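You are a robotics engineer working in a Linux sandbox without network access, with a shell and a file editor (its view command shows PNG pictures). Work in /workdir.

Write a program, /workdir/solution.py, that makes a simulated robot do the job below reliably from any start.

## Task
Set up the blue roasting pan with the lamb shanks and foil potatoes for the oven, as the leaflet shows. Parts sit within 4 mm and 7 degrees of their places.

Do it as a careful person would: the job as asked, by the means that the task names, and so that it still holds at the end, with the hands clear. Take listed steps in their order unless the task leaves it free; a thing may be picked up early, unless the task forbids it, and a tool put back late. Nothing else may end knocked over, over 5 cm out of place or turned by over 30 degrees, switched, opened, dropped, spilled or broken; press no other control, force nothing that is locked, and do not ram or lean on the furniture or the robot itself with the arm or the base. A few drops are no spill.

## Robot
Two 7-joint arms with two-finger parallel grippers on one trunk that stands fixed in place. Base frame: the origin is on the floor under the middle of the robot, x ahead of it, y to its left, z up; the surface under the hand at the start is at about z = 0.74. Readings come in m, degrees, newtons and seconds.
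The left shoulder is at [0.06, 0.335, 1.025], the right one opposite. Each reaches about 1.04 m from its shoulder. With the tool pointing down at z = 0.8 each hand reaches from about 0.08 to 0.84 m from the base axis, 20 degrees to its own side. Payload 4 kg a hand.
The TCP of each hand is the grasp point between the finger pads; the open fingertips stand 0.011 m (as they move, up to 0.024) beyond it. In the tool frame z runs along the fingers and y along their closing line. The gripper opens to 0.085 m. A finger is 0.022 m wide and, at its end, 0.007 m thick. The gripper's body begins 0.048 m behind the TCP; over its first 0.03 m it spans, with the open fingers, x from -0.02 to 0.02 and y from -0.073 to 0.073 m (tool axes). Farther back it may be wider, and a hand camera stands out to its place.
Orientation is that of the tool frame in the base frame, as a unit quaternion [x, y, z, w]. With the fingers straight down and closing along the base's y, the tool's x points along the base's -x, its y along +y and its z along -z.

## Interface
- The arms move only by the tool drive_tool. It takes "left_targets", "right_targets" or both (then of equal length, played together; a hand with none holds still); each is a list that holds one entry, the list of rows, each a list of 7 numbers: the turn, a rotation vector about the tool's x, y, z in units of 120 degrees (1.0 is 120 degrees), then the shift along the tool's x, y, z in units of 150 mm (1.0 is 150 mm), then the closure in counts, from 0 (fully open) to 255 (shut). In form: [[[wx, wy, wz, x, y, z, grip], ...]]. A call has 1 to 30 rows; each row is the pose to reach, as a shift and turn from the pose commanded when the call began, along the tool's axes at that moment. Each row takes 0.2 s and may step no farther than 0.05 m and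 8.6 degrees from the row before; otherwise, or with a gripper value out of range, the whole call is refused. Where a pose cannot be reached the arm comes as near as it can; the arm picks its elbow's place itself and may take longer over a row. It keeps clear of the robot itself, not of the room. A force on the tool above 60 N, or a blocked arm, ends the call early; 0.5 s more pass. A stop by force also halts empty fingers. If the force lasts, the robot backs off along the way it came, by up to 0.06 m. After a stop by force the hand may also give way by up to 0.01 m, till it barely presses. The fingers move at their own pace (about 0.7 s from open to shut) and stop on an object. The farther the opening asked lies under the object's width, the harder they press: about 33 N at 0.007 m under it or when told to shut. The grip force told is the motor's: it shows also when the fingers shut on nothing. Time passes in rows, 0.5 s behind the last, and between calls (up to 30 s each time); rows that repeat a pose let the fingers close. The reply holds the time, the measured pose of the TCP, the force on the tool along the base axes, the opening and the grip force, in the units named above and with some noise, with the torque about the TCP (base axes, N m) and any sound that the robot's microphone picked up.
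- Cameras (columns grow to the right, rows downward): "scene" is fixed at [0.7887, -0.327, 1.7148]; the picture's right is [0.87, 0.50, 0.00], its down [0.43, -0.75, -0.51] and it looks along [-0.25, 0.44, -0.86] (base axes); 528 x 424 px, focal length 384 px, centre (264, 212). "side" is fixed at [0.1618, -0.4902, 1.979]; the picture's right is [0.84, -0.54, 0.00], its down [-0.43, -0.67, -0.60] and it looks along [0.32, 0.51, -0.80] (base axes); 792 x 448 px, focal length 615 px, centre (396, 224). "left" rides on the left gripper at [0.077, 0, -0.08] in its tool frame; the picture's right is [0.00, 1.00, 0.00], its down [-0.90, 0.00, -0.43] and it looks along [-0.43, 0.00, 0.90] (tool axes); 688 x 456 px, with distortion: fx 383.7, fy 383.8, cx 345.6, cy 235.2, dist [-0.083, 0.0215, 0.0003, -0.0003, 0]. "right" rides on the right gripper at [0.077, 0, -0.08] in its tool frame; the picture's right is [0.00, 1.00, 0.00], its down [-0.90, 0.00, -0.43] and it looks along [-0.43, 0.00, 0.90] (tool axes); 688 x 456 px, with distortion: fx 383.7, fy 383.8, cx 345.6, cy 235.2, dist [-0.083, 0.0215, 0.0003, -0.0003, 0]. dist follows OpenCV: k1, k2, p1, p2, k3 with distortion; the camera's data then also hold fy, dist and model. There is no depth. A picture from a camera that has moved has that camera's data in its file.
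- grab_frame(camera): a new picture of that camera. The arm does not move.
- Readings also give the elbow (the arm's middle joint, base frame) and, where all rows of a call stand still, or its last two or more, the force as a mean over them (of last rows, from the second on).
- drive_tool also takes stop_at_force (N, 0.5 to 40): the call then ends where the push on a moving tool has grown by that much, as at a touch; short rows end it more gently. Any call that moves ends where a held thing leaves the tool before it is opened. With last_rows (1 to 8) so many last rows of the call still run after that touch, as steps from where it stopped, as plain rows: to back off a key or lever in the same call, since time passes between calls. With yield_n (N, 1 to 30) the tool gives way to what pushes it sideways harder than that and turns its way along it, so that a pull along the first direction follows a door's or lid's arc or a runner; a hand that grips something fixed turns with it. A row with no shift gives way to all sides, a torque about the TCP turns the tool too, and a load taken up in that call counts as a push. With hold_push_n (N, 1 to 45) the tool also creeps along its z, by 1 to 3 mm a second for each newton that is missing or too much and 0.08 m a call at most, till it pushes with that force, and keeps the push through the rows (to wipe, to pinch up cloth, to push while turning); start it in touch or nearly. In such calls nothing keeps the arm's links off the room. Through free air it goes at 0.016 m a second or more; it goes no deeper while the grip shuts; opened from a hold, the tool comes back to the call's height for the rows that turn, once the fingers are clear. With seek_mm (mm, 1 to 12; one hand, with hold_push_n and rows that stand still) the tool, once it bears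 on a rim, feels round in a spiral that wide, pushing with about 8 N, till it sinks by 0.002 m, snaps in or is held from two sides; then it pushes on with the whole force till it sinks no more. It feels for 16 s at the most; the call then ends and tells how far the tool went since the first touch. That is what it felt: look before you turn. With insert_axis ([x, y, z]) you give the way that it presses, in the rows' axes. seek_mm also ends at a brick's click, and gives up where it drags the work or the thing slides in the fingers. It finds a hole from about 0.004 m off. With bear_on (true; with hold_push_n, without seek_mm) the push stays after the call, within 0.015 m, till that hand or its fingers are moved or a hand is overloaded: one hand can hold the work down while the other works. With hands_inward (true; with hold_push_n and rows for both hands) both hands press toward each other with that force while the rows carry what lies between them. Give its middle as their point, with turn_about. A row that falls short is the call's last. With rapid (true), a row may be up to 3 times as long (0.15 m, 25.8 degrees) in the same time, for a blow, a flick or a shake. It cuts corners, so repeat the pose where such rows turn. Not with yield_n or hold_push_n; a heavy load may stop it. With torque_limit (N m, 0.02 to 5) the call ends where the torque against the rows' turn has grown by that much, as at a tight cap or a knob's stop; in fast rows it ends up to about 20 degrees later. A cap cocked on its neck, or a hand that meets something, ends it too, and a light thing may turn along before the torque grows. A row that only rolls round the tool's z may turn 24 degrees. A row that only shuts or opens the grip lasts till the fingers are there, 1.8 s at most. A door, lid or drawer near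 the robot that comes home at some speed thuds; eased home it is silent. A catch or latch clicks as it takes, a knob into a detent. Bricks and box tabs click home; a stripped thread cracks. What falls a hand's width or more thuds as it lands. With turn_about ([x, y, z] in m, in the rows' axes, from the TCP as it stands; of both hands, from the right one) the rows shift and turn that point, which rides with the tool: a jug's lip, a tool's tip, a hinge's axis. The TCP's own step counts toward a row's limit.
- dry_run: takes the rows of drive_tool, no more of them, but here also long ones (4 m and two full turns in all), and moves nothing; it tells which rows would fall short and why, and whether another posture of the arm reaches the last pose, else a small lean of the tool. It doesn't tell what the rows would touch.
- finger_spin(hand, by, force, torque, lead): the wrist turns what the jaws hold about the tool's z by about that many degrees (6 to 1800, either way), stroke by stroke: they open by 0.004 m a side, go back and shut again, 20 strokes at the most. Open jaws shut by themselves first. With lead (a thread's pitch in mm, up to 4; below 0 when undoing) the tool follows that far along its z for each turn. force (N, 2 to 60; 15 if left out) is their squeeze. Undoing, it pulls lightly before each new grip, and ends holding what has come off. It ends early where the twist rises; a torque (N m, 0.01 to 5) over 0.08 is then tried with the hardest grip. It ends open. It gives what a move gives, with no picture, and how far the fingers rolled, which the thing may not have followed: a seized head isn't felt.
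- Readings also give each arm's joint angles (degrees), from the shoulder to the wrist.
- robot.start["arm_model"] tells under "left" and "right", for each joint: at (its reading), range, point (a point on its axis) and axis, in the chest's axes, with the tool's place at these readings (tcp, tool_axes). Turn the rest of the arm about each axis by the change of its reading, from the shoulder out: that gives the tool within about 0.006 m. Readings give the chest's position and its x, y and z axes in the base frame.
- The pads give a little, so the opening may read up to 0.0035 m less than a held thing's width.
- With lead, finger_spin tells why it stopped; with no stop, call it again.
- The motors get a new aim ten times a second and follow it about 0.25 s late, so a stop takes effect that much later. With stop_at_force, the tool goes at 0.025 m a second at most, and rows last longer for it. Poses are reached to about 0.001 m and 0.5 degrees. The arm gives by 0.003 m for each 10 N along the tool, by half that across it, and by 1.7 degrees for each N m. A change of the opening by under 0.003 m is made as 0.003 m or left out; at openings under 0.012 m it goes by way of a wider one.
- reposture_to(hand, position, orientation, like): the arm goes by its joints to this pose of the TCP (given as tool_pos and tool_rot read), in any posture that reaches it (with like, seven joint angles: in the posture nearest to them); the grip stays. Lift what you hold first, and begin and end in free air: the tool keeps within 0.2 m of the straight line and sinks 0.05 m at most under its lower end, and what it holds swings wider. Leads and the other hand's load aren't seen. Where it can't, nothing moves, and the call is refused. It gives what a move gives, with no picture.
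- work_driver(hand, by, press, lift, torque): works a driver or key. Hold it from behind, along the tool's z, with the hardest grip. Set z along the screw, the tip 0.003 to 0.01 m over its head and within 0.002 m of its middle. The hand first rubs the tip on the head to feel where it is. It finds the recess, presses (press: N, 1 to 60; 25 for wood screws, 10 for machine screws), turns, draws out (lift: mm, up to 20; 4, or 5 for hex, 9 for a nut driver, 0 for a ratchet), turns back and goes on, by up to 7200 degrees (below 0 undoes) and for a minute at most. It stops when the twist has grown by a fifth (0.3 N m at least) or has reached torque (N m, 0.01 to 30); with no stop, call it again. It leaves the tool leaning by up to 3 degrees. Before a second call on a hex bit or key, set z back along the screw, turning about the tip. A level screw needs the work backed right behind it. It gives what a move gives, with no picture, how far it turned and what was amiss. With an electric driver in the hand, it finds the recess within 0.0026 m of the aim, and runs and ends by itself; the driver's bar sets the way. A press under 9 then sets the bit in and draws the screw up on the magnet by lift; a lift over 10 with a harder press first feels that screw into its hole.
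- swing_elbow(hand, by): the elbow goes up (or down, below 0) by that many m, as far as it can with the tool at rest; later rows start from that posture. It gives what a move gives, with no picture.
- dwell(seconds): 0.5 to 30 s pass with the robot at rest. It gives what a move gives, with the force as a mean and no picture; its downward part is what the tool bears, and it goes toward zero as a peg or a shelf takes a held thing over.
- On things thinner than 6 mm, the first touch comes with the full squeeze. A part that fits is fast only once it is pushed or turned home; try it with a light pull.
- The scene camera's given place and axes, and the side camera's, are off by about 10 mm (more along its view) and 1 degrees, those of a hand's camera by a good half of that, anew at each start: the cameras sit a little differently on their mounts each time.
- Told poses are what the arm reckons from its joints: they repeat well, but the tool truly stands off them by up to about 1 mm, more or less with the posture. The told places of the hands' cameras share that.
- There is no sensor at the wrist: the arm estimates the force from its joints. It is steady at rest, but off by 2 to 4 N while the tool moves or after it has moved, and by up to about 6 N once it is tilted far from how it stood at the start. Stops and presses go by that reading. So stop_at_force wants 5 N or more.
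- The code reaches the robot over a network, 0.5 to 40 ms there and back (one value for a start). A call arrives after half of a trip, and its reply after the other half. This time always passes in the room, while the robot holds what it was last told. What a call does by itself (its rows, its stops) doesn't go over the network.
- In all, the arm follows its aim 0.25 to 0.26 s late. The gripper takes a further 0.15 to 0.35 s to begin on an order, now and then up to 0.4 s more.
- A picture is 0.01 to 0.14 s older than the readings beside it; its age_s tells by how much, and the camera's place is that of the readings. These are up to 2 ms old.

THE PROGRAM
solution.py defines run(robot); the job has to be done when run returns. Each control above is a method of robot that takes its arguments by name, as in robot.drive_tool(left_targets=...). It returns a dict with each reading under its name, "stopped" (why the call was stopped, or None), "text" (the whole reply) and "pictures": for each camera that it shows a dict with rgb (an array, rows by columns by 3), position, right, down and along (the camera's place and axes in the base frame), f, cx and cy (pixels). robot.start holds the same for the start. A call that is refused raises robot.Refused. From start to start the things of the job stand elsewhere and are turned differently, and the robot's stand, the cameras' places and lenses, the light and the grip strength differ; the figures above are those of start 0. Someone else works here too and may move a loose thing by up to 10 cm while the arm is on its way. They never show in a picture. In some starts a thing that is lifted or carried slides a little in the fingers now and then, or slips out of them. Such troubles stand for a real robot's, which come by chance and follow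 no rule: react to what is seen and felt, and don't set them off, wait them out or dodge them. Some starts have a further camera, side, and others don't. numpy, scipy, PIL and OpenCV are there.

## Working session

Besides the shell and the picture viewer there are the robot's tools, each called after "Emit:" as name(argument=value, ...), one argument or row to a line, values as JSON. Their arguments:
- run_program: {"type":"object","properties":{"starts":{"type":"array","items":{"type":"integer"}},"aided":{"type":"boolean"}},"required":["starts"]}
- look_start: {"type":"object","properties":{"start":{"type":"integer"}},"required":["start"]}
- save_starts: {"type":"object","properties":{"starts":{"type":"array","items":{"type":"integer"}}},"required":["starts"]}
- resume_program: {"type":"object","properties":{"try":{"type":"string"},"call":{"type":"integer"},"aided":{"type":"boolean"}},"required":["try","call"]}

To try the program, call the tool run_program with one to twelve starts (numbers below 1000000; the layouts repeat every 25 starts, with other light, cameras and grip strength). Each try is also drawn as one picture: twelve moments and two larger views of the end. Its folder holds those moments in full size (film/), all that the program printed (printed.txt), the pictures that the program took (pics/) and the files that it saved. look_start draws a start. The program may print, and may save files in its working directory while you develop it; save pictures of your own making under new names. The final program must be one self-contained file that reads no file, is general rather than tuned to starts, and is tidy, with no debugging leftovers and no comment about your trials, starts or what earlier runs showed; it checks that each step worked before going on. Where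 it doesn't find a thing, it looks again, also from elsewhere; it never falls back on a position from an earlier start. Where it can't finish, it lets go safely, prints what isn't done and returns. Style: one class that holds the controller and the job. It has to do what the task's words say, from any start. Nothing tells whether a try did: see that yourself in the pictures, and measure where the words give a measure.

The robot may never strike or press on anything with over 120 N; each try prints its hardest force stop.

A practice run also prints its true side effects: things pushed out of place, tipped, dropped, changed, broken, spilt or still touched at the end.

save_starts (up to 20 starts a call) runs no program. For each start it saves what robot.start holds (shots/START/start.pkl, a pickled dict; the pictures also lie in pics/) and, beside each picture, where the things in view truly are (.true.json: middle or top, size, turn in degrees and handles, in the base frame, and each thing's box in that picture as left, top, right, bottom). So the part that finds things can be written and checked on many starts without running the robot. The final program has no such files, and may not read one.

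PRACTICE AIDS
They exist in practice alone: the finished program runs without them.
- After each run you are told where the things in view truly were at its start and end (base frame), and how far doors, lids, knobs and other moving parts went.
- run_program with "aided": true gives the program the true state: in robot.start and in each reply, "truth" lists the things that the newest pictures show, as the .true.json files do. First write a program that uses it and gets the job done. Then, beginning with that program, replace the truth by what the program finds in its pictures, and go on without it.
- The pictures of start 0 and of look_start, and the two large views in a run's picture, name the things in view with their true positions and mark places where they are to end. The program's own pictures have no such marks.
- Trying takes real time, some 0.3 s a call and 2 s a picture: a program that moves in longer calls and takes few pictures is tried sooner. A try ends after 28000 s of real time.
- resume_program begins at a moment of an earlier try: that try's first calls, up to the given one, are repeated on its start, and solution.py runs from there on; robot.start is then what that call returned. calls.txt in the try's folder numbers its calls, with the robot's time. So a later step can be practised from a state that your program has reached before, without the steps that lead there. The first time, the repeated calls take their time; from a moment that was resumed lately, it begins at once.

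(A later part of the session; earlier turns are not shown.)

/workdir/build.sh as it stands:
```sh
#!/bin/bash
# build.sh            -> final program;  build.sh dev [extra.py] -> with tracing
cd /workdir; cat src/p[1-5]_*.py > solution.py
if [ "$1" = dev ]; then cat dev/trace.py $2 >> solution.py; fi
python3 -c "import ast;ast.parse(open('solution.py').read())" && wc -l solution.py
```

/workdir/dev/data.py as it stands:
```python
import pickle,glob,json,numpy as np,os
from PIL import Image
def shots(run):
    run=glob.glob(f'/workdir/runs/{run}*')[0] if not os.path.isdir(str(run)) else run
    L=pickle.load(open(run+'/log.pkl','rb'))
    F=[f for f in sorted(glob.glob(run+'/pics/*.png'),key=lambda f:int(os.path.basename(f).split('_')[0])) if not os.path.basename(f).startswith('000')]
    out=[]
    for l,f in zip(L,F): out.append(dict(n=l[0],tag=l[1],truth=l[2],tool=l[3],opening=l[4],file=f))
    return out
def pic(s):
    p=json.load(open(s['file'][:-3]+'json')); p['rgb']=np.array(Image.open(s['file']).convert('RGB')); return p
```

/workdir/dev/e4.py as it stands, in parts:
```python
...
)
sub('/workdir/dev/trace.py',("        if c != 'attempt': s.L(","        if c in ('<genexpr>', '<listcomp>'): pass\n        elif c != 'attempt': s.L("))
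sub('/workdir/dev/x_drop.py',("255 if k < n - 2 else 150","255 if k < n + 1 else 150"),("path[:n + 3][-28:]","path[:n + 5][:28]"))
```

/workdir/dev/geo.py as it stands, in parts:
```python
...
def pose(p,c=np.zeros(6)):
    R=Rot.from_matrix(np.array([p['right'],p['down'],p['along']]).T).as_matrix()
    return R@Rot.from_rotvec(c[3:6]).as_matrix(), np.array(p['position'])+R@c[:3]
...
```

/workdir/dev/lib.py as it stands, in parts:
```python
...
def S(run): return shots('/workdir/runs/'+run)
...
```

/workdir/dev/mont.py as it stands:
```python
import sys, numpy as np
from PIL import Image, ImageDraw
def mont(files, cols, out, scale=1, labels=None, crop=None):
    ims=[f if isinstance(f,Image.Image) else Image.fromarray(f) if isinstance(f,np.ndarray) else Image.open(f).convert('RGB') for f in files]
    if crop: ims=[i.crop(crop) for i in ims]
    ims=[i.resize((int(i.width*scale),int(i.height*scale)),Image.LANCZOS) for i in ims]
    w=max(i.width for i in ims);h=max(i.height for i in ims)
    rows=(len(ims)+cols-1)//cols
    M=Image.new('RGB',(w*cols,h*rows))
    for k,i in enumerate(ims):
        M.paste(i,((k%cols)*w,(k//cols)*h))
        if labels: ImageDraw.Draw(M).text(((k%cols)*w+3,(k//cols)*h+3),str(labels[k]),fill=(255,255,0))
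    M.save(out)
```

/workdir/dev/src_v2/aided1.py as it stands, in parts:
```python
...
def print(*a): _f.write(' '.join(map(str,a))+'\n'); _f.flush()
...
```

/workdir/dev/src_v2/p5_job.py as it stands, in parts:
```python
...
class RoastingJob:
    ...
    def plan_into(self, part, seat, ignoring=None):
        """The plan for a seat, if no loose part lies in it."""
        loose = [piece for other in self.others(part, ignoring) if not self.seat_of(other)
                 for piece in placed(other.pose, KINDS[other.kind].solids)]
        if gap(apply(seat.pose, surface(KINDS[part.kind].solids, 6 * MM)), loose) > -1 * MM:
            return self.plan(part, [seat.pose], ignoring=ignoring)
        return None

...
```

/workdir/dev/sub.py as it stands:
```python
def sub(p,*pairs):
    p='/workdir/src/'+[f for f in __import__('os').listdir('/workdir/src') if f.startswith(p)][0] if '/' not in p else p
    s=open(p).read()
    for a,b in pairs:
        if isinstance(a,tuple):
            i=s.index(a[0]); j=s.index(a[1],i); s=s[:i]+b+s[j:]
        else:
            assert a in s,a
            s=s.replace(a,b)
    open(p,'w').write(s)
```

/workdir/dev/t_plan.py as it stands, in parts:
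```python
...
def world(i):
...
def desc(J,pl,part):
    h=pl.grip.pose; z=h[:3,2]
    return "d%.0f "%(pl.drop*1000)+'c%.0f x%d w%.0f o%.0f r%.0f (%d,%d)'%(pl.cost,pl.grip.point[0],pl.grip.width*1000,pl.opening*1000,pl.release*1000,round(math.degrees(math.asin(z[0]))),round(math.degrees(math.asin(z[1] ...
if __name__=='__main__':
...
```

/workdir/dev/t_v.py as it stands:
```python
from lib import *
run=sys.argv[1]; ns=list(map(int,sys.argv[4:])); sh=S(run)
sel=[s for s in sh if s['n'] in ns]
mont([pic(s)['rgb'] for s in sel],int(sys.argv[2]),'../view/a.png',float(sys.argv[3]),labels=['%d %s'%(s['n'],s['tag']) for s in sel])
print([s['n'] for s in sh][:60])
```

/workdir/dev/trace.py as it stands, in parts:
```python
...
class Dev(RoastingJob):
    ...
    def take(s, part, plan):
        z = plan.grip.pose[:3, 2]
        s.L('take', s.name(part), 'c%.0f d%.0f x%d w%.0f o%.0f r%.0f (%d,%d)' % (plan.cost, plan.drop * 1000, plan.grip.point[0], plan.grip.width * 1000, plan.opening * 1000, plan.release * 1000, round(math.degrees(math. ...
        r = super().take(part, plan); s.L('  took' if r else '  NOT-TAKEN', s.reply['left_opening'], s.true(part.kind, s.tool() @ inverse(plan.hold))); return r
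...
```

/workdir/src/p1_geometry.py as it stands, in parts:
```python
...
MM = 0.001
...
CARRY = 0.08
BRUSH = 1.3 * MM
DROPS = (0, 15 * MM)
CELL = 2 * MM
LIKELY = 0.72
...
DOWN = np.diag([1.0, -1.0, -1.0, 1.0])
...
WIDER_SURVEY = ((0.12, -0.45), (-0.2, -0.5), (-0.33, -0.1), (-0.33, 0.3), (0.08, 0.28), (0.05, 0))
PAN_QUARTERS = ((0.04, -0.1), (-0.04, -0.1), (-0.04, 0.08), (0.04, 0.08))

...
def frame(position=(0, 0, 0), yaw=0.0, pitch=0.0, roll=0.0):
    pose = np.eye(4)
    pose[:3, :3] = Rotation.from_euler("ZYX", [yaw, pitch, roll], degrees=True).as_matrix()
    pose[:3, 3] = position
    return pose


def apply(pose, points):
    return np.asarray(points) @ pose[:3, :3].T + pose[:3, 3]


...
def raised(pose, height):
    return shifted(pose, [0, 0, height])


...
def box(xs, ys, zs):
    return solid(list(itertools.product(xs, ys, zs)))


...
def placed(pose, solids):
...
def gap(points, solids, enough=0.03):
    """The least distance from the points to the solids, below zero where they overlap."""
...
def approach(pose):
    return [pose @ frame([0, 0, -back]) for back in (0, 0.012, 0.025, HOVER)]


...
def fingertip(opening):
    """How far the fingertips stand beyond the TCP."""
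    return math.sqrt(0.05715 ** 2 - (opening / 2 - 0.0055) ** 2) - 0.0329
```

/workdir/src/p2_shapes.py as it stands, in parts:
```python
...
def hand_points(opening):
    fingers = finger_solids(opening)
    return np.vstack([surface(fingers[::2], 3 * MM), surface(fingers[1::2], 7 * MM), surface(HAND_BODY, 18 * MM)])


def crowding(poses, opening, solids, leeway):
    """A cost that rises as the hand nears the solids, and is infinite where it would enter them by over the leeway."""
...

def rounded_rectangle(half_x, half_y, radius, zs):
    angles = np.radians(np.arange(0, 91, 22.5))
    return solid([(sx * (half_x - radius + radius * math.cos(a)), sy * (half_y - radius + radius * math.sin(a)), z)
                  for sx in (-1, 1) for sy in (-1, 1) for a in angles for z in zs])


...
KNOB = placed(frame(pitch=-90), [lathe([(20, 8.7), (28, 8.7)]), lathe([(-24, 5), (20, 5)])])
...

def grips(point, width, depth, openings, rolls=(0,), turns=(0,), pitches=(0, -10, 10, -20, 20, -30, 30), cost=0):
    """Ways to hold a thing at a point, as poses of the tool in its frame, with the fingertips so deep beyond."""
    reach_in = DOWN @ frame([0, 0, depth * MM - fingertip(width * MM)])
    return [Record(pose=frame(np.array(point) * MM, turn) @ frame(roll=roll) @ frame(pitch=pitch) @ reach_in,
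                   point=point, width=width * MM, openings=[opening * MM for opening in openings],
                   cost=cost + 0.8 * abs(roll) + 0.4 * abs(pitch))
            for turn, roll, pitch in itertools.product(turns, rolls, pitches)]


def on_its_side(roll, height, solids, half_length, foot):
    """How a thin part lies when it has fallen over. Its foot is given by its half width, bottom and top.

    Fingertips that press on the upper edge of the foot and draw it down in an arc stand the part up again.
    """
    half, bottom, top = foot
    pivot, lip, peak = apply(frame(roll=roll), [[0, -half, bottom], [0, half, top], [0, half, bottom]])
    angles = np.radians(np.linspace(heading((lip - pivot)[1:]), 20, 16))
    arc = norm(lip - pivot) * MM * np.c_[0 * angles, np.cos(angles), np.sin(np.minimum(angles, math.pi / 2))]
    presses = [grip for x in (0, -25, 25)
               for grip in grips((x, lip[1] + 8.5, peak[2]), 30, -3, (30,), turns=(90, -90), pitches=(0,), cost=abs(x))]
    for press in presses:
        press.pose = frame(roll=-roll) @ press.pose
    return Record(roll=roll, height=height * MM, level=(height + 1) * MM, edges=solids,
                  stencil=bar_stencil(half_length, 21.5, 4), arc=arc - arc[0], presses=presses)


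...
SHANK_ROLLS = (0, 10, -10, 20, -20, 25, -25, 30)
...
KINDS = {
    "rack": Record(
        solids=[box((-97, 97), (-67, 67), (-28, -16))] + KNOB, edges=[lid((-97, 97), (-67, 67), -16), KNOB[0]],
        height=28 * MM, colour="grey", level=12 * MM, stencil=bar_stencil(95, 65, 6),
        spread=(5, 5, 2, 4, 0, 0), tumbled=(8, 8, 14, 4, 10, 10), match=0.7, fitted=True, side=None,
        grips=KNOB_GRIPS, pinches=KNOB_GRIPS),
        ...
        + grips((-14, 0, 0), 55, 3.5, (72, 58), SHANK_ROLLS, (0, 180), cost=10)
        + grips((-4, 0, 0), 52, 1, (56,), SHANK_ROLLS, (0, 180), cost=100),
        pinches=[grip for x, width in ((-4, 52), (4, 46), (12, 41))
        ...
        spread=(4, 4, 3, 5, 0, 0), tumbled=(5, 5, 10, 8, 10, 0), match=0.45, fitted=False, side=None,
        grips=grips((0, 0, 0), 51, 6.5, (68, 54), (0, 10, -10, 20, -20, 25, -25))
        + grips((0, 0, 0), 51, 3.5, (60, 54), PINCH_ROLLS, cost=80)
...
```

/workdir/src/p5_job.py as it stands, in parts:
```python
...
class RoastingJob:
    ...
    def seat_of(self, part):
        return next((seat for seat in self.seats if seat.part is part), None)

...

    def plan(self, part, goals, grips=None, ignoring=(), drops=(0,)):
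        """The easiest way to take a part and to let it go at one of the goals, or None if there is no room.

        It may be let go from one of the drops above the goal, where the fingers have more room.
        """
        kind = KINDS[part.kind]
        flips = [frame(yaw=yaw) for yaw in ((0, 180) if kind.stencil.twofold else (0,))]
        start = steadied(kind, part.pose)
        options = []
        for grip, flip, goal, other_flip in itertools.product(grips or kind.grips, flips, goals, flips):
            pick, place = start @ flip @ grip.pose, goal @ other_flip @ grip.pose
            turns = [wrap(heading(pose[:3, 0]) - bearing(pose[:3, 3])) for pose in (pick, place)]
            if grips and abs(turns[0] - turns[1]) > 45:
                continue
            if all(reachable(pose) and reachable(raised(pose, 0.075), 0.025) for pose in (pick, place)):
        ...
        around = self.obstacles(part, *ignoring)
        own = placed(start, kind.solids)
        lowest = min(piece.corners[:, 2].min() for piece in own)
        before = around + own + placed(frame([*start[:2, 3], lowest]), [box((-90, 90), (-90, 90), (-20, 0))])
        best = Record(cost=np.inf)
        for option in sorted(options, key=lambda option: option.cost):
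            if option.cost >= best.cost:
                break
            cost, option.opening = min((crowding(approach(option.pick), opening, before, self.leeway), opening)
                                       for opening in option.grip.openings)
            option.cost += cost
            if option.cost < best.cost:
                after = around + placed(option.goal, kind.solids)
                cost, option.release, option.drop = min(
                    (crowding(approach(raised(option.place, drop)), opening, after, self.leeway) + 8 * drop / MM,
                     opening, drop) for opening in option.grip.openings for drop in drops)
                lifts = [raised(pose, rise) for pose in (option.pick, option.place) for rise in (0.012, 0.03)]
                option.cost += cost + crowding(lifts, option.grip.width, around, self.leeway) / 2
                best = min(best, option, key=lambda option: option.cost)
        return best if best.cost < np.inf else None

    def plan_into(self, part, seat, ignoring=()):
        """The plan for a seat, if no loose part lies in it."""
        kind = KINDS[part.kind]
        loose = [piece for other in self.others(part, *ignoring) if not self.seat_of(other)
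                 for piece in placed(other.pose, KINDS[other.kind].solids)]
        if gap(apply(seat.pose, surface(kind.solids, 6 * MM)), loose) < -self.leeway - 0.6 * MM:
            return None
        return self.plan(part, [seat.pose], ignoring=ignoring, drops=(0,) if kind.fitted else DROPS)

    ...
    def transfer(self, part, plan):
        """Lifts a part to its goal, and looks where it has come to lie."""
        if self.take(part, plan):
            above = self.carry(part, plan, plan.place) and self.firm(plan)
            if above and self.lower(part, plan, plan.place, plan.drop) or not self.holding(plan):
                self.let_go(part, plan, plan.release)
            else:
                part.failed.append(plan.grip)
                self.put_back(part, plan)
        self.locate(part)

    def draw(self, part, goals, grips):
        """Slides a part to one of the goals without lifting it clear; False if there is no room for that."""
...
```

```bash
cd /workdir/dev; cat lib.py | head -30; cat > t_opts.py <<'EOF'
from t_plan import *
import cProfile,pstats
J=world(int(sys.argv[1]))
for s in J.seats:
    p=[p for p in J.parts if p.kind==s.kind and not J.seat_of(p)][0]
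    kind=KINDS[s.kind]
    if s.kind in('shank','potato'):
        after=J.room+[q for o in J.parts if J.seat_of(o) for q in placed(o.pose,KINDS[o.kind].solids)]+placed(s.pose,kind.solids)
        out=[]
        for g in kind.grips:
            z=g.pose[:3,2]; pit=round(math.degrees(math.asin(z[0]))); rol=round(math.degrees(math.asin(z[1])))
            if abs(pit)>1 or g.pose[0,0]<-0.5: continue
            r=[]
            for d in (0,0.015):
                r.append(max(min(gap(apply(q,hand_points(o)),after,0.015) for q in approach(raised(s.pose@g.pose,d))) for o in g.openings)*1000)
            if max(r)>-2.5: out.append('x%d w%.0f c%.0f r%d: %.1f %.1f'%(g.point[0],g.width*1000,g.cost,rol,*r))
        print(s.kind,s.place,' | '.join(out))
    p.pose=s.pose; s.part=p
EOF
timeout 300 python3 t_opts.py 0
```

```text
import sys,glob,pickle,time
sys.path.insert(0,'/workdir/dev')
for _f in sorted(glob.glob('/workdir/src/p[1-4]_*.py')): exec(compile(open(_f).read(),_f,'exec'))
from data import shots,pic
from mont import mont
np.set_printoptions(precision=2,suppress=True,linewidth=200)
RUNS=['007_start4']+['008_start%d'%i for i in (1,2,3,7,10,13,14,15,21,22)]
NAMES={'pan divider':('divider',90),'bone rest':('rest',0),'potato rack':('rack',90),'lamb shank':('shank',0),'foil-wrapped potato':('potato',0),'blue roasting pan':('pan',90)}
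def S(run): return shots('/workdir/runs/'+run)
def P(s,mount=np.eye(4)):
    p=develop(pic(s),s['tool'],s['opening']); p.pose=p.told@mount; p.s=s; return p
def truths(s,kind): return [(frame(t['centre'],t['yaw']+NAMES[t['name']][1]),t) for t in s['truth'] if NAMES.get(t['name'],'x')[0]==kind]
def overlay(p,T,pieces,solids=(),im=None,col=(0,255,0),sp=0.003,k=2):
    if im is None: im=cv2.resize(np.clip(pic(p.s)['rgb']*1.2,0,255).astype(np.uint8),None,fx=k,fy=k,interpolation=cv2.INTER_CUBIC)
    V=inverse(p.pose)@T
    for pc in pieces:
        pts,_=outline(pc,V,sp); pts=pts[~hidden(pts,inverse(V)[:3,3],solids)]
        for u in pixels(p,apply(V,pts)):
            if abs(u).max()<5000: cv2.circle(im,tuple(int(round(v)) for v in (u*k+(k-1)/2)),1,col,-1)
    return im
shank (0, 109, 29) x-24 w56 c0 r0: -1.8 -1.8 | x-24 w56 c8 r10: -1.9 4.3 | x-24 w56 c8 r-10: -1.9 -1.6 | x-24 w56 c16 r20: -1.3 6.3 | x-24 w56 c16 r-20: -1.9 -1.9 | x-24 w56 c20 r25: 0.5 4.8 | x-24 w56 c20 r-25: -2.0 -2.0 | x-24 w56 c24 r30: 2.9 3.7 | x-14 w55 c10 r0: -1.8 -1.8 | x-14 w55 c18 r10: -1.9 4.2 | x-14 w55 c18 r-10: -2.0 -1.7 | x-14 w55 c26 r20: -0.8 6.4 | x-14 w55 c26 r-20: -1.9 -1.9 | x-14 w55 c30 r25: 1.0 4.9 | x-14 w55 c30 r-25: -2.0 -2.0 | x-14 w55 c34 r30: 3.0 3.7 | x-4 w52 c100 r0: -1.7 -0.5 | x-4 w52 c108 r10: -2.0 2.8 | x-4 w52 c108 r-10: -1.8 -1.7 | x-4 w52 c116 r20: 1.3 0.3 | x-4 w52 c116 r-20: -2.0 -1.9 | x-4 w52 c120 r25: 1.5 -0.9 | x-4 w52 c120 r-25: -2.0 -1.9 | x-4 w52 c124 r30: 1.4 -2.3
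shank (0, 43, 29) x-24 w56 c0 r0: -5.3 0.7 | x-24 w56 c8 r10: -2.1 -1.3 | x-24 w56 c16 r20: -1.2 -1.2 | x-24 w56 c20 r25: -1.3 -1.3 | x-24 w56 c24 r30: -1.2 -1.2 | x-14 w55 c10 r0: -3.3 1.7 | x-14 w55 c18 r10: -1.3 -0.7 | x-14 w55 c18 r-10: -5.3 -1.0 | x-14 w55 c26 r20: -1.2 -1.0 | x-14 w55 c30 r25: -1.2 -1.1 | x-14 w55 c34 r30: -1.3 -1.3 | x-4 w52 c100 r0: -0.4 3.6 | x-4 w52 c108 r10: -1.3 0.2 | x-4 w52 c108 r-10: -2.9 2.0 | x-4 w52 c116 r20: -1.3 -1.2 | x-4 w52 c116 r-20: -10.8 -0.6 | x-4 w52 c120 r25: -1.2 -1.2 | x-4 w52 c120 r-25: -16.3 -1.6 | x-4 w52 c124 r30: -1.2 -2.3
potato (48, -110, 28) x0 w51 c0 r0: -1.5 -1.0 | x0 w51 c8 r10: -2.0 -1.9 | x0 w51 c8 r-10: -1.7 -0.1 | x0 w51 c16 r20: -2.0 -1.9 | x0 w51 c16 r-20: -1.4 5.1 | x0 w51 c20 r25: -2.0 -2.0 | x0 w51 c20 r-25: -3.8 3.8 | x0 w51 c80 r0: -1.5 -1.0 | x0 w51 c84 r5: -1.9 -1.2 | x0 w51 c84 r-5: -1.0 -0.7 | x0 w51 c88 r10: -1.9 -1.6 | x0 w51 c88 r-10: -1.8 0.7 | x0 w51 c92 r15: -1.9 -1.9 | x0 w51 c92 r-15: -1.4 3.2 | x0 w51 c96 r20: -2.0 -1.9 | x0 w51 c96 r-20: -0.1 2.0 | x0 w79 c140 r0: -0.9 1.4 | x0 w79 c144 r10: -0.9 -0.0 | x0 w79 c144 r-10: -0.9 -0.0 | x0 w79 c148 r20: -0.9 -0.5 | x0 w79 c148 r-20: -3.1 -0.5 | x0 w79 c152 r30: -1.5 -0.9 | x0 w79 c152 r-30: -3.1 -0.9
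potato (-48, -110, 28) x0 w51 c0 r0: -1.5 -1.0 | x0 w51 c8 r10: -2.0 -1.9 | x0 w51 c8 r-10: -1.7 -0.1 | x0 w51 c16 r20: -2.0 -1.9 | x0 w51 c16 r-20: -1.4 5.1 | x0 w51 c20 r25: -2.0 -2.0 | x0 w51 c20 r-25: -3.8 3.8 | x0 w51 c80 r0: -1.5 -1.0 | x0 w51 c84 r5: -1.9 -1.2 | x0 w51 c84 r-5: -1.0 -0.7 | x0 w51 c88 r10: -1.9 -1.6 | x0 w51 c88 r-10: -1.8 0.7 | x0 w51 c92 r15: -1.9 -1.9 | x0 w51 c92 r-15: -1.4 3.2 | x0 w51 c96 r20: -2.0 -1.9 | x0 w51 c96 r-20: -0.1 2.0 | x0 w79 c140 r0: -0.9 1.4 | x0 w79 c144 r10: -0.9 -0.0 | x0 w79 c144 r-10: -0.9 -0.0 | x0 w79 c148 r20: -0.9 -0.5 | x0 w79 c148 r-20: -3.1 -0.5 | x0 w79 c152 r30: -1.5 -0.9 | x0 w79 c152 r-30: -3.1 -0.9
potato (48, -44, 28) x0 w51 c0 r0: 0.1 2.5 | x0 w51 c8 r10: -1.2 0.1 | x0 w51 c8 r-10: -0.9 0.1 | x0 w51 c16 r-20: -1.3 -1.3 | x0 w51 c20 r-25: -1.7 -1.3 | x0 w51 c80 r0: 0.7 3.1 | x0 w51 c84 r5: -0.5 3.1 | x0 w51 c84 r-5: 0.7 2.0 | x0 w51 c88 r10: -1.3 1.3 | x0 w51 c88 r-10: -1.0 1.3 | x0 w51 c92 r15: -3.4 -0.0 | x0 w51 c92 r-15: -1.2 -0.0 | x0 w51 c96 r20: -8.8 -1.3 | x0 w51 c96 r-20: -1.3 -1.1 | x0 w79 c140 r0: -0.9 1.4 | x0 w79 c144 r10: -0.9 -0.0 | x0 w79 c144 r-10: -0.9 -0.0 | x0 w79 c148 r20: -2.4 -0.5 | x0 w79 c148 r-20: -0.9 -0.5 | x0 w79 c152 r30: -3.8 -0.9 | x0 w79 c152 r-30: -1.5 -0.9
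potato (-48, -44, 28) x0 w51 c0 r0: 0.1 2.5 | x0 w51 c8 r10: -1.2 0.1 | x0 w51 c8 r-10: -0.9 0.1 | x0 w51 c16 r-20: -7.1 -1.3 | x0 w51 c80 r0: 0.7 3.1 | x0 w51 c84 r5: -0.5 3.1 | x0 w51 c84 r-5: 0.7 2.0 | x0 w51 c88 r10: -1.3 1.3 | x0 w51 c88 r-10: -1.0 1.3 | x0 w51 c92 r15: -3.4 -0.0 | x0 w51 c92 r-15: -1.3 -0.0 | x0 w51 c96 r20: -8.8 -1.3 | x0 w51 c96 r-20: -6.2 -1.1 | x0 w79 c140 r0: -0.9 1.4 | x0 w79 c144 r10: -0.9 -0.0 | x0 w79 c144 r-10: -0.9 -0.0 | x0 w79 c148 r20: -2.4 -0.5 | x0 w79 c148 r-20: -0.9 -0.5 | x0 w79 c152 r30: -3.8 -0.9 | x0 w79 c152 r-30: -1.5 -0.9
```

```bash
cd /workdir/dev; cat > e.py <<'EOF'
from sub import sub
sub('p1',("BRUSH = 1.3 * MM\nDROPS = (0, 15 * MM)\n","BRUSH = 1.0 * MM\n"))
sub('p2',
(("def grips(","def on_its_side"),'''def grips(point, width, depth, openings, rolls=(0,), turns=(0,), pitches=PITCHES, cost=0, drop=0):
    """Ways to hold a thing at a point, as poses of the tool in its frame, with the fingertips so deep beyond.

    With a drop, the thing is let go that far above its place, where the fingers have more room.
    """
    reach_in = DOWN @ frame([0, 0, depth * MM - fingertip(width * MM)])
    return [Record(pose=frame(np.array(point) * MM, turn) @ frame(roll=roll) @ frame(pitch=pitch) @ reach_in,
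                   point=point, width=width * MM, openings=[opening * MM for opening in openings], drop=drop * MM,
                   cost=cost + 0.8 * abs(roll) + 0.4 * abs(pitch))
            for turn, roll, pitch in itertools.product(turns, rolls, pitches)]


'''),
("        + grips((-4, 0, 0), 52, 1, (56,), SHANK_ROLLS, (0, 180), cost=100),",
"        + grips((-24, 0, 0), 56, 4, (74, 60), (0,), (0, 180), cost=70, drop=15)\n        + grips((-14, 0, 0), 55, 3.5, (72, 58), (0, 10, -10), (0, 180), cost=90, drop=15)\n        + grips((-4, 0, 0), 52, 1, (56,), SHANK_ROLLS, (0, 180), cost=120),"),
("51, 6.5, (68, 54), (0, 10, -10, 20, -20, 25, -25))","51, 6, (68, 54), (0, 10, -10, 20, -20, 22, -22))"),
)
sub('p1',("PAN_QUARTERS =","PITCHES = (0, -10, 10, -20, 20, -30, 30)\nPAN_QUARTERS ="))
sub('p5',
(("    def plan(self","        kind = KINDS[part.kind]\n        flips"),'''    def plan(self, part, goals, grips=None, ignoring=()):
        """The easiest way to take a part and to let it go at one of the goals, or None if there is no room."""
'''),
(("            cost, option.opening = min(","        return best if"),'''            after, letting_go = around + placed(option.goal, kind.solids), raised(option.place, option.grip.drop)
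            cost, option.release = roomiest(letting_go, option.grip, after, self.leeway)
            option.cost += cost
            if option.cost < best.cost:
                cost, option.opening = roomiest(option.pick, option.grip, before, self.leeway)
                option.cost += cost
            if option.cost < best.cost:
                lifts = [raised(pose, rise) for pose in (option.pick, letting_go) for rise in (0.012, 0.03)]
                option.cost += crowding(lifts, option.grip.width, around, self.leeway) / 2
                best = min(best, option, key=lambda option: option.cost)
'''),
("ignoring=ignoring, drops=(0,) if kind.fitted else DROPS)","ignoring=ignoring)"),
("plan.place, plan.drop)","plan.place, plan.grip.drop)"),
)
sub('p2',("def rounded_rectangle",'''def roomiest(pose, grip, solids, leeway):
    """The least crowding with which the open fingers get to a pose or away from it, and their opening for that."""
    return min((crowding(approach(pose), opening, solids, leeway), opening) for opening in grip.openings)


def rounded_rectangle'''))
sub('/workdir/dev/trace.py',("plan.drop * 1000","plan.grip.drop * 1000"))
sub('/workdir/dev/t_plan.py',("pl.drop*1000","pl.grip.drop*1000"))
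EOF
python3 e.py; timeout 300 python3 t_opts.py 0 | grep "potato (48" | sed 's/| x0 w51 c8[0-9].*//'; timeout 280 python3 t_plan.py 0 5
```

```text
potato (48, -110, 28) x0 w51 c0 r0: -1.5 -1.0 | x0 w51 c8 r10: -2.0 -1.9 | x0 w51 c8 r-10: -1.8 0.3 | x0 w51 c16 r20: -2.0 -2.0 | x0 w51 c16 r-20: -0.9 5.3 | x0 w51 c18 r22: -2.0 -2.0 | x0 w51 c18 r-22: -1.8 4.7 
potato (48, -44, 28) x0 w51 c0 r0: 0.2 2.6 | x0 w51 c8 r10: -1.3 0.3 | x0 w51 c8 r-10: -1.0 0.3 | x0 w51 c16 r20: -10.7 -2.5 | x0 w51 c16 r-20: -1.3 -1.2 | x0 w51 c18 r-22: -1.2 -1.2 
0 div d0 c5 x0 w3 o20 r20 (0,0) | res d0 c13 x0 w4 o20 r20 (0,0) | rac d0 c16 x0 w18 o40 r40 (35,0) | sha d0 c56 x-24 w56 o74 r74 (0,30) | sha d15 c120 x-24 w56 o74 r60 (0,0) | pot d0 c122 x0 w51 o68 r54 (0,-20) | pot d0 c121 x0 w51 o68 r54 (0,-20) | pot d0 c66 x0 w51 o68 r54 (0,0) | pot d0 c68 x0 w51 o68 r54 (0,0) 8s
5 no pan
```

```bash
cd /workdir/dev; ls ../runs | tail -8; python3 - <<'EOF'
from lib import *
sh=S('018_start12')
print([(s['n'],s['tag']) for s in sh][:60])
EOF
```

```text
014_start18
014_start9
015_start18
016_start18
017_start18
018_start12
018_start18
018_start9
[(4, 'calibrate/calibrate'), (6, 'measure_pan/calibrate'), (8, 'measure_pan/calibrate'), (10, 'measure_pan/calibrate'), (12, 'measure_pan/calibrate'), (14, 'look_at/look_round'), (16, 'look_at/look_round'), (18, 'look_at/look_round'), (20, 'look_at/look_round'), (22, 'look_at/locate'), (24, 'close_in/take'), (35, 'look_at/locate'), (37, 'look_at/locate'), (39, 'close_in/take'), (51, 'look_at/locate'), (53, 'look_at/locate'), (55, 'close_in/take'), (67, 'look_at/locate'), (69, 'look_at/locate'), (71, 'close_in/take'), (81, 'look_at/locate'), (90, 'look_at/locate'), (92, 'look_at/locate'), (95, 'close_in/take'), (106, 'look_at/locate'), (108, 'look_at/locate'),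 (110, 'close_in/take'), (120, 'look_at/locate'), (129, 'look_at/locate'), (131, 'look_at/locate'), (133, 'close_in/take'), (143, 'look_at/locate'), (145, 'look_at/locate'), (154, 'look_at/locate'), (156, 'look_at/locate'), (158, 'close_in/take'), (168, 'look_at/locate'), (177, 'look_at/locate'), (186, 'look_at/locate'), (188, 'look_at/locate'), (190, 'close_in/take'), (202, 'look_at/locate'), (204, 'look_at/review'), (206, 'look_at/review')]
```

```bash
cd /workdir/dev; python3 t_v.py 018_start12 2 1.0 55 67 >/dev/null
```

```text
(no output)
```

View /workdir/view/a.png

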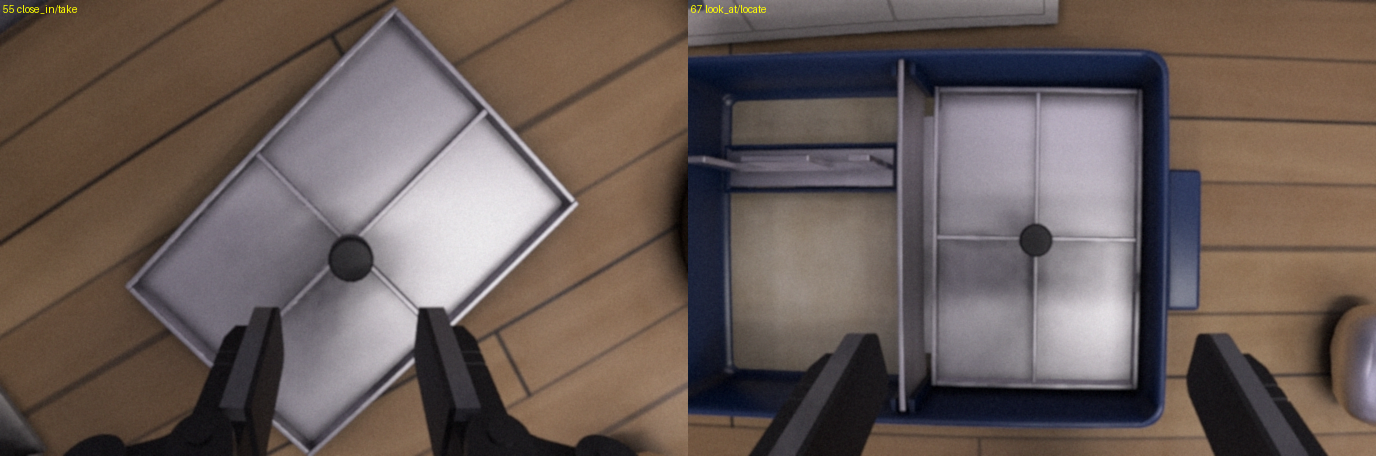

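```bash
cd /workdir/dev; cat > e.py <<'EOF'
from sub import sub
sub('p2',
("solids=[box((-97, 97), (-67, 67), (-28, -16))] + KNOB","solids=[box((-97, 97), (-67, 67), (-28, -18))] + KNOB"),
("51, 6, (68, 54), (0, 10, -10, 20, -20, 22, -22))","51, 6, (68, 54), (0, 10, -10, 20, -20, 21.5, -21.5))"),
)
sub('p5',("return near and kind.pinches and seat.tries % 5 and self.draw(part, [seat.pose], kind.pinches)",
"return near and len(kind.pinches) > 0 and seat.tries % 5 > 0 and self.draw(part, [seat.pose], kind.pinches)"))
EOF
python3 e.py; timeout 500 python3 t_plan.py 0 1 2 3 4 6 7 9 10 12 13 14 15 16 18 21 22 | cut -c1-260; cd ..; ./build.sh dev
```

```text
0 sha d0 c56 x-24 w56 o74 r74 (0,30) | sha d15 c120 x-24 w56 o74 r60 (0,0) | pot d0 c110 x0 w51 o68 r54 (0,-22) 8s
1 sha d0 c49 x-24 w56 o74 r74 (0,30) | sha d15 c121 x-24 w56 o74 r60 (0,0) | pot d0 c113 x0 w51 o68 r54 (0,-22) 7s
2 sha d0 c49 x-24 w56 o74 r74 (0,30) | sha d15 c125 x-24 w56 o74 r60 (0,0) | pot d0 c123 x0 w51 o68 r54 (0,-20) 7s
3 sha d0 c48 x-24 w56 o74 r74 (0,30) | sha d15 c120 x-24 w56 o74 r60 (0,0) | pot d0 c113 x0 w51 o68 r54 (0,-22) 9s
4 sha d0 c58 x-24 w56 o74 r74 (0,30) | sha d15 c121 x-24 w56 o74 r60 (0,0) 9s
6 sha d0 c88 x-14 w55 o72 r72 (-10,29) | sha d15 c153 x-24 w56 o74 r60 (-10,0) | pot d0 c123 x0 w51 o68 r54 (0,-22) 9s
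7 sha d0 c88 x-24 w56 o60 r74 (0,30) | sha d15 c152 x-24 w56 o74 r60 (0,0) | pot d0 c114 x0 w51 o68 r54 (0,-22) 10s
9 sha d0 c89 x-24 w56 o60 r74 (0,30) | !shank wall 15 yaw 178 | aside none | bone d0 c52 x41 w17 o26 r34 (0,-30) | pot d0 c113 x0 w51 o68 r54 (0,-22) 9s
10 sha d15 c122 x-14 w55 o72 r72 (0,10) | sha d15 c121 x-24 w56 o74 r60 (0,0) 8s
12 sha d0 c49 x-24 w56 o74 r74 (0,30) | !shank wall 38 yaw 177 | aside d0 c32 x-24 w56 o74 r74 (0,-25) | bone d0 c28 x41 w17 o34 r34 (0,-20) | pot d0 c113 x0 w51 o68 r54 (0,-22) 7s
13 sha d0 c88 x-24 w56 o60 r74 (0,30) | sha d15 c120 x-24 w56 o74 r60 (0,0) | pot d0 c110 x0 w51 o68 r54 (0,-22) | pot d0 c112 x0 w51 o68 r54 (0,-22) 8s
14 no pan
15 sha d15 c115 x-14 w55 o72 r72 (0,10) | sha d15 c121 x-24 w56 o74 r60 (0,0) | pot d0 c112 x0 w51 o68 r54 (0,-22) 8s
16 sha d0 c49 x-24 w56 o74 r74 (0,30) | !shank wall 16 yaw 0 | aside none | bone d0 c56 x41 w17 o34 r34 (15,38) | pot d0 c115 x0 w51 o68 r54 (0,-22) 9s
18 sha d15 c122 x-14 w55 o72 r72 (0,10) | sha d15 c120 x-24 w56 o74 r60 (0,0) | pot d0 c116 x0 w51 o68 r54 (0,-22) 7s
21 sha d0 c74 x-24 w56 o74 r74 (-10,29) | sha d15 c121 x-24 w56 o74 r60 (0,0) | pot d0 c116 x0 w51 o68 r54 (0,22) 7s
22 no pan
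1506 solution.py
```

Emit:
run_program(
  starts=[9,16,5,8,11,17],
  aided=true,
)

```text
start 9: the program ran to its end; ended at 404 s after 212 calls; force stops 0; side effects: none; picture: runs/019_start9/film.png
truly, at the start (base frame, m): pan divider middle [0.455, 0.551, 0.762], turned -156.0 degrees; bone rest middle [0.454, 0.73, 0.761], turned 8.0 degrees; potato rack middle [0.882, 0.185, 0.768], turned -91.0 degrees; lamb shank middle [0.627, 0.856, 0.771], turned 178.0 degrees; lamb shank middle [0.694, 0.7, 0.779], turned -3.0 degrees; foil-wrapped potato middle [0.54, 0.229, 0.764], turned 97.0 degrees; foil-wrapped potato middle [0.479, 0.061, 0.764], turned 170.0 degrees; foil-wrapped potato middle [0.412, 0.383, 0.764], turned 37.0 degrees; foil-wrapped potato middle [0.613, 0.116, 0.764], turned 50.0 degrees; blue roasting pan middle [0.68, 0.465, 0.766], turned -90.0 degrees; flame ring middle [0.58, -0.07, 0.746], turned -90.0 degrees; red meat board middle [0.693, 0.746, 0.745], turned -90.0 degrees; gas knob middle [0.513, -0.16, 0.752], turned -90.0 degrees; gas jet middle [0.515, -0.22, 0.749], turned -90.0 degrees; spill dish middle [0.736, -0.063, 0.749], turned -90.0 degrees
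truly, at the end (base frame, m): pan divider middle [0.68, 0.466, 0.767], turned 90.0 degrees; bone rest middle [0.726, 0.541, 0.766], turned 90.0 degrees; potato rack middle [0.68, 0.386, 0.773], turned -90.0 degrees; lamb shank middle [0.682, 0.508, 0.774], turned 1.0 degrees; lamb shank middle [0.679, 0.574, 0.774], turned 0.0 degrees; foil-wrapped potato middle [0.633, 0.355, 0.773], turned 0.0 degrees; foil-wrapped potato middle [0.631, 0.42, 0.773], turned 180.0 degrees; foil-wrapped potato middle [0.727, 0.354, 0.773], turned -3.0 degrees; foil-wrapped potato middle [0.728, 0.419, 0.773], turned -1.0 degrees; flame cap middle [0.508, -0.433, 0.747], turned -90.0 degrees; blue roasting pan middle [0.68, 0.465, 0.766], turned -90.0 degrees
The pan is set up as the leaflet shows.

start 16: the program ran to its end; ended at 343 s after 181 calls; force stops 0; side effects: none; picture: runs/019_start16/film.png
truly, at the start (base frame, m): pan divider middle [0.438, 0.314, 0.762], turned -177.0 degrees; bone rest middle [0.498, 0.614, 0.761], turned 78.0 degrees; potato rack middle [0.895, 0.05, 0.768], turned 94.0 degrees; lamb shank middle [0.754, 0.755, 0.77], turned 0.0 degrees; lamb shank middle [0.415, 0.477, 0.769], turned -6.0 degrees; foil-wrapped potato middle [0.49, 0.152, 0.764], turned -35.0 degrees; foil-wrapped potato middle [0.452, -0.049, 0.764], turned 103.0 degrees; foil-wrapped potato middle [0.61, 0.14, 0.764], turned -158.0 degrees; foil-wrapped potato middle [0.554, -0.012, 0.764], turned 21.0 degrees; flame ring middle [0.58, -0.17, 0.746], turned -90.0 degrees; gas knob middle [0.513, -0.26, 0.752], turned -90.0 degrees; blue roasting pan middle [0.68, 0.365, 0.766], turned -90.0 degrees; gas jet middle [0.515, -0.32, 0.749],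 turned -90.0 degrees; red meat board middle [0.693, 0.645, 0.745], turned -90.0 degrees
truly, at the end (base frame, m): pan divider middle [0.681, 0.365, 0.767], turned -90.0 degrees; bone rest middle [0.726, 0.441, 0.766], turned 90.0 degrees; potato rack middle [0.681, 0.287, 0.773], turned 89.0 degrees; lamb shank middle [0.682, 0.407, 0.774], turned 1.0 degrees; lamb shank middle [0.678, 0.473, 0.774], turned 1.0 degrees; foil-wrapped potato middle [0.728, 0.255, 0.773], turned -1.0 degrees; foil-wrapped potato middle [0.633, 0.32, 0.773], turned 178.0 degrees; foil-wrapped potato middle [0.632, 0.256, 0.773], turned -2.0 degrees; foil-wrapped potato middle [0.728, 0.321, 0.773], turned -2.0 degrees; inner crown middle [0.513, -0.447, 0.748], turned -90.0 degrees; blue roasting pan middle [0.68, 0.365, 0.766], turned -90.0 degrees; flame cap middle [0.508, -0.533, 0.747], turned -90.0 degrees; gas knob middle [0.513, -0.26, 0.752], turned -90.0 degrees
The pan is set up as the leaflet shows.

start 5: the program ran to its end; ended at 399 s after 233 calls; force stops 0; side effects: none; picture: runs/019_start5/film.png
truly, at the start (base frame, m): pan divider middle [0.418, 0.308, 0.762], turned -79.0 degrees; bone rest middle [0.426, 0.516, 0.761], turned -97.0 degrees; potato rack middle [0.853, 0.072, 0.768], turned -94.0 degrees; lamb shank middle [0.557, 0.7, 0.779], turned 177.0 degrees; lamb shank middle [0.665, 0.605, 0.779], turned -2.0 degrees; foil-wrapped potato middle [0.433, 0.221, 0.764], turned -29.0 degrees; foil-wrapped potato middle [0.647, 0.117, 0.764], turned 153.0 degrees; foil-wrapped potato middle [0.503, -0.051, 0.764], turned -72.0 degrees; foil-wrapped potato middle [0.411, 0.086, 0.764], turned -124.0 degrees; flame ring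 middle [0.58, -0.17, 0.746], turned -90.0 degrees; red meat board middle [0.664, 0.651, 0.745], turned -89.0 degrees
truly, at the end (base frame, m): pan divider middle [0.681, 0.365, 0.767], turned -90.0 degrees; bone rest middle [0.726, 0.442, 0.766], turned -90.0 degrees; potato rack middle [0.68, 0.288, 0.773], turned -90.0 degrees; lamb shank middle [0.679, 0.408, 0.774], turned 0.0 degrees; lamb shank middle [0.677, 0.474, 0.774], turned 1.0 degrees; foil-wrapped potato middle [0.73, 0.255, 0.773], turned 1.0 degrees; foil-wrapped potato middle [0.633, 0.254, 0.773], turned 180.0 degrees; foil-wrapped potato middle [0.633, 0.32, 0.773], turned -1.0 degrees; foil-wrapped potato middle [0.728, 0.32, 0.773], turned -1.0 degrees; inner crown middle [0.513, -0.447, 0.748], turned -90.0 degrees; blue roasting pan middle [0.68, 0.365, 0.766], turned -90.0 degrees; gas jet middle [0.515, -0.32, 0.749], turned -90.0 degrees; flame cap middle [0.508, -0.533, 0.747], turned -90.0 degrees; gas knob middle [0.513, -0.26, 0.752], turned -90.0 degrees
The pan is set up as the leaflet shows.

start 8: the program ran to its end; ended at 322 s after 185 calls; force stops 0; side effects: none; picture: runs/019_start8/film.png
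truly, at the start (base frame, m): pan divider middle [0.433, 0.552, 0.762], turned -111.0 degrees; bone rest middle [0.456, 0.728, 0.761], turned 119.0 degrees; potato rack middle [0.864, 0.132, 0.768], turned -102.0 degrees; lamb shank middle [0.664, 0.767, 0.779], turned 22.0 degrees; lamb shank middle [0.693, 0.651, 0.779], turned -3.0 degrees; foil-wrapped potato middle [0.44, 0.233, 0.764], turned -142.0 degrees; foil-wrapped potato middle [0.567, 0.04, 0.764], turned 148.0 degrees; foil-wrapped potato middle [0.664, 0.132, 0.764], turned 101.0 degrees; foil-wrapped potato middle [0.475, 0.389, 0.764], turned -54.0 degrees; flame cap middle [0.508, -0.483, 0.747], turned -90.0 degrees; inner crown middle [0.513, -0.397, 0.748], turned -90.0 degrees; ring cover middle [0.616, -0.515, 0.746], turned -90.0 degrees; pot support middle [0.569, -0.629, 0.787], turned -90.0 degrees; pot support middle [0.615, -0.629, 0.787], turned -90.0 degrees; gas ring body middle [0.702, -0.325, 0.778], turned -90.0 degrees; gas jet middle [0.515, -0.27, 0.749], turned -90.0 degrees
truly, at the end (base frame, m): pan divider middle [0.681, 0.415, 0.767], turned -90.0 degrees; bone rest middle [0.726, 0.492, 0.766], turned 90.0 degrees; potato rack middle [0.681, 0.338, 0.773], turned -90.0 degrees; lamb shank middle [0.679, 0.524, 0.774], turned 0.0 degrees; lamb shank middle [0.681, 0.458, 0.774], turned 0.0 degrees; foil-wrapped potato middle [0.631, 0.304, 0.773], turned 179.0 degrees; foil-wrapped potato middle [0.633, 0.371, 0.773], turned 180.0 degrees; foil-wrapped potato middle [0.729, 0.373, 0.773], turned -179.0 degrees; foil-wrapped potato middle [0.731, 0.304, 0.773], turned 178.0 degrees; inner crown middle [0.513, -0.397, 0.748], turned -90.0 degrees; flame cap middle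 [0.508, -0.483, 0.747], turned -90.0 degrees; blue roasting pan middle [0.68, 0.415, 0.766], turned -90.0 degrees; gas jet middle [0.515, -0.27, 0.749], turned -90.0 degrees; gas knob middle [0.513, -0.21, 0.752], turned -90.0 degrees
The pan is set up as the leaflet shows.

start 11: the program ran to its end; ended at 362 s after 206 calls; force stops 0; side effects: none; picture: runs/019_start11/film.png
truly, at the start (base frame, m): pan divider middle [0.501, 0.398, 0.762], turned -146.0 degrees; bone rest middle [0.504, 0.566, 0.761], turned -91.0 degrees; potato rack middle [0.886, -0.041, 0.768], turned -90.0 degrees; lamb shank middle [0.729, 0.642, 0.779], turned -2.0 degrees; lamb shank middle [0.713, 0.547, 0.779], turned -3.0 degrees; foil-wrapped potato middle [0.516, 0.157, 0.764], turned 2.0 degrees; foil-wrapped potato middle [0.457, 0.244, 0.764], turned -5.0 degrees; foil-wrapped potato middle [0.609, -0.058, 0.764], turned -27.0 degrees; foil-wrapped potato middle [0.709, -0.007, 0.764], turned 92.0 degrees; flame ring middle [0.63, -0.22, 0.746], turned -90.0 degrees; gas knob middle [0.563, -0.31, 0.752], turned -90.0 degrees; gas jet middle [0.565, -0.37, 0.749], turned -90.0 degrees; red meat board middle [0.712, 0.593, 0.745], turned -90.0 degrees; spill dish middle [0.786, -0.213, 0.749], turned -90.0 degrees
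truly, at the end (base frame, m): pan divider middle [0.731, 0.315, 0.767], turned -90.0 degrees; bone rest middle [0.776, 0.392, 0.766], turned -90.0 degrees; potato rack middle [0.73, 0.238, 0.773], turned -90.0 degrees; lamb shank middle [0.728, 0.422, 0.774], turned 1.0 degrees; lamb shank middle [0.731, 0.359, 0.774], turned 0.0 degrees; foil-wrapped potato middle [0.682, 0.206, 0.774], turned 2.0 degrees; foil-wrapped potato middle [0.777, 0.207, 0.773], turned 0.0 degrees; foil-wrapped potato middle [0.778, 0.272, 0.774], turned 2.0 degrees; foil-wrapped potato middle [0.68, 0.272, 0.773], turned -179.0 degrees; gas knob middle [0.563, -0.31, 0.752], turned -90.0 degrees; blue roasting pan middle [0.73, 0.315, 0.766], turned -90.0 degrees
The pan is set up as the leaflet shows.

start 17: the program ran to its end; ended at 387 s after 220 calls; force stops 0; side effects: none; picture: runs/019_start17/film.png
truly, at the start (base frame, m): pan divider middle [0.436, 0.282, 0.762], turned 88.0 degrees; bone rest middle [0.49, 0.41, 0.761], turned 167.0 degrees; potato rack middle [0.884, 0.032, 0.768], turned 103.0 degrees; lamb shank middle [0.787, 0.694, 0.779], turned 13.0 degrees; lamb shank middle [0.694, 0.601, 0.779], turned -3.0 degrees; foil-wrapped potato middle [0.599, 0.056, 0.764], turned 100.0 degrees; foil-wrapped potato middle [0.402, -0.01, 0.764], turned -133.0 degrees; foil-wrapped potato middle [0.637, -0.036, 0.764], turned 177.0 degrees; foil-wrapped potato middle [0.46, 0.176, 0.764], turned -83.0 degrees; flame ring middle [0.58, -0.17, 0.746], turned -90.0 degrees; gas knob middle [0.513, -0.26, 0.752], turned -90.0 degrees; blue roasting pan middle [0.68, 0.365, 0.766], turned -90.0 degrees; gas jet middle [0.515, -0.32, 0.749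], turned -90.0 degrees
truly, at the end (base frame, m): pan divider middle [0.68, 0.364, 0.767], turned 90.0 degrees; bone rest middle [0.726, 0.44, 0.766], turned -90.0 degrees; potato rack middle [0.681, 0.287, 0.773], turned 90.0 degrees; lamb shank middle [0.68, 0.472, 0.774], turned 0.0 degrees; lamb shank middle [0.679, 0.406, 0.774], turned 0.0 degrees; foil-wrapped potato middle [0.633, 0.255, 0.773], turned 0.0 degrees; foil-wrapped potato middle [0.726, 0.32, 0.773], turned 1.0 degrees; foil-wrapped potato middle [0.632, 0.319, 0.773], turned 179.0 degrees; foil-wrapped potato middle [0.729, 0.253, 0.773], turned 178.0 degrees; blue roasting pan middle [0.68, 0.365, 0.766], turned -90.0 degrees; gas jet middle [0.515, -0.32, 0.749], turned -90.0 degrees; gas knob middle [0.513, -0.26, 0.752], turned -90.0 degrees
The pan is set up as the leaflet shows.
```

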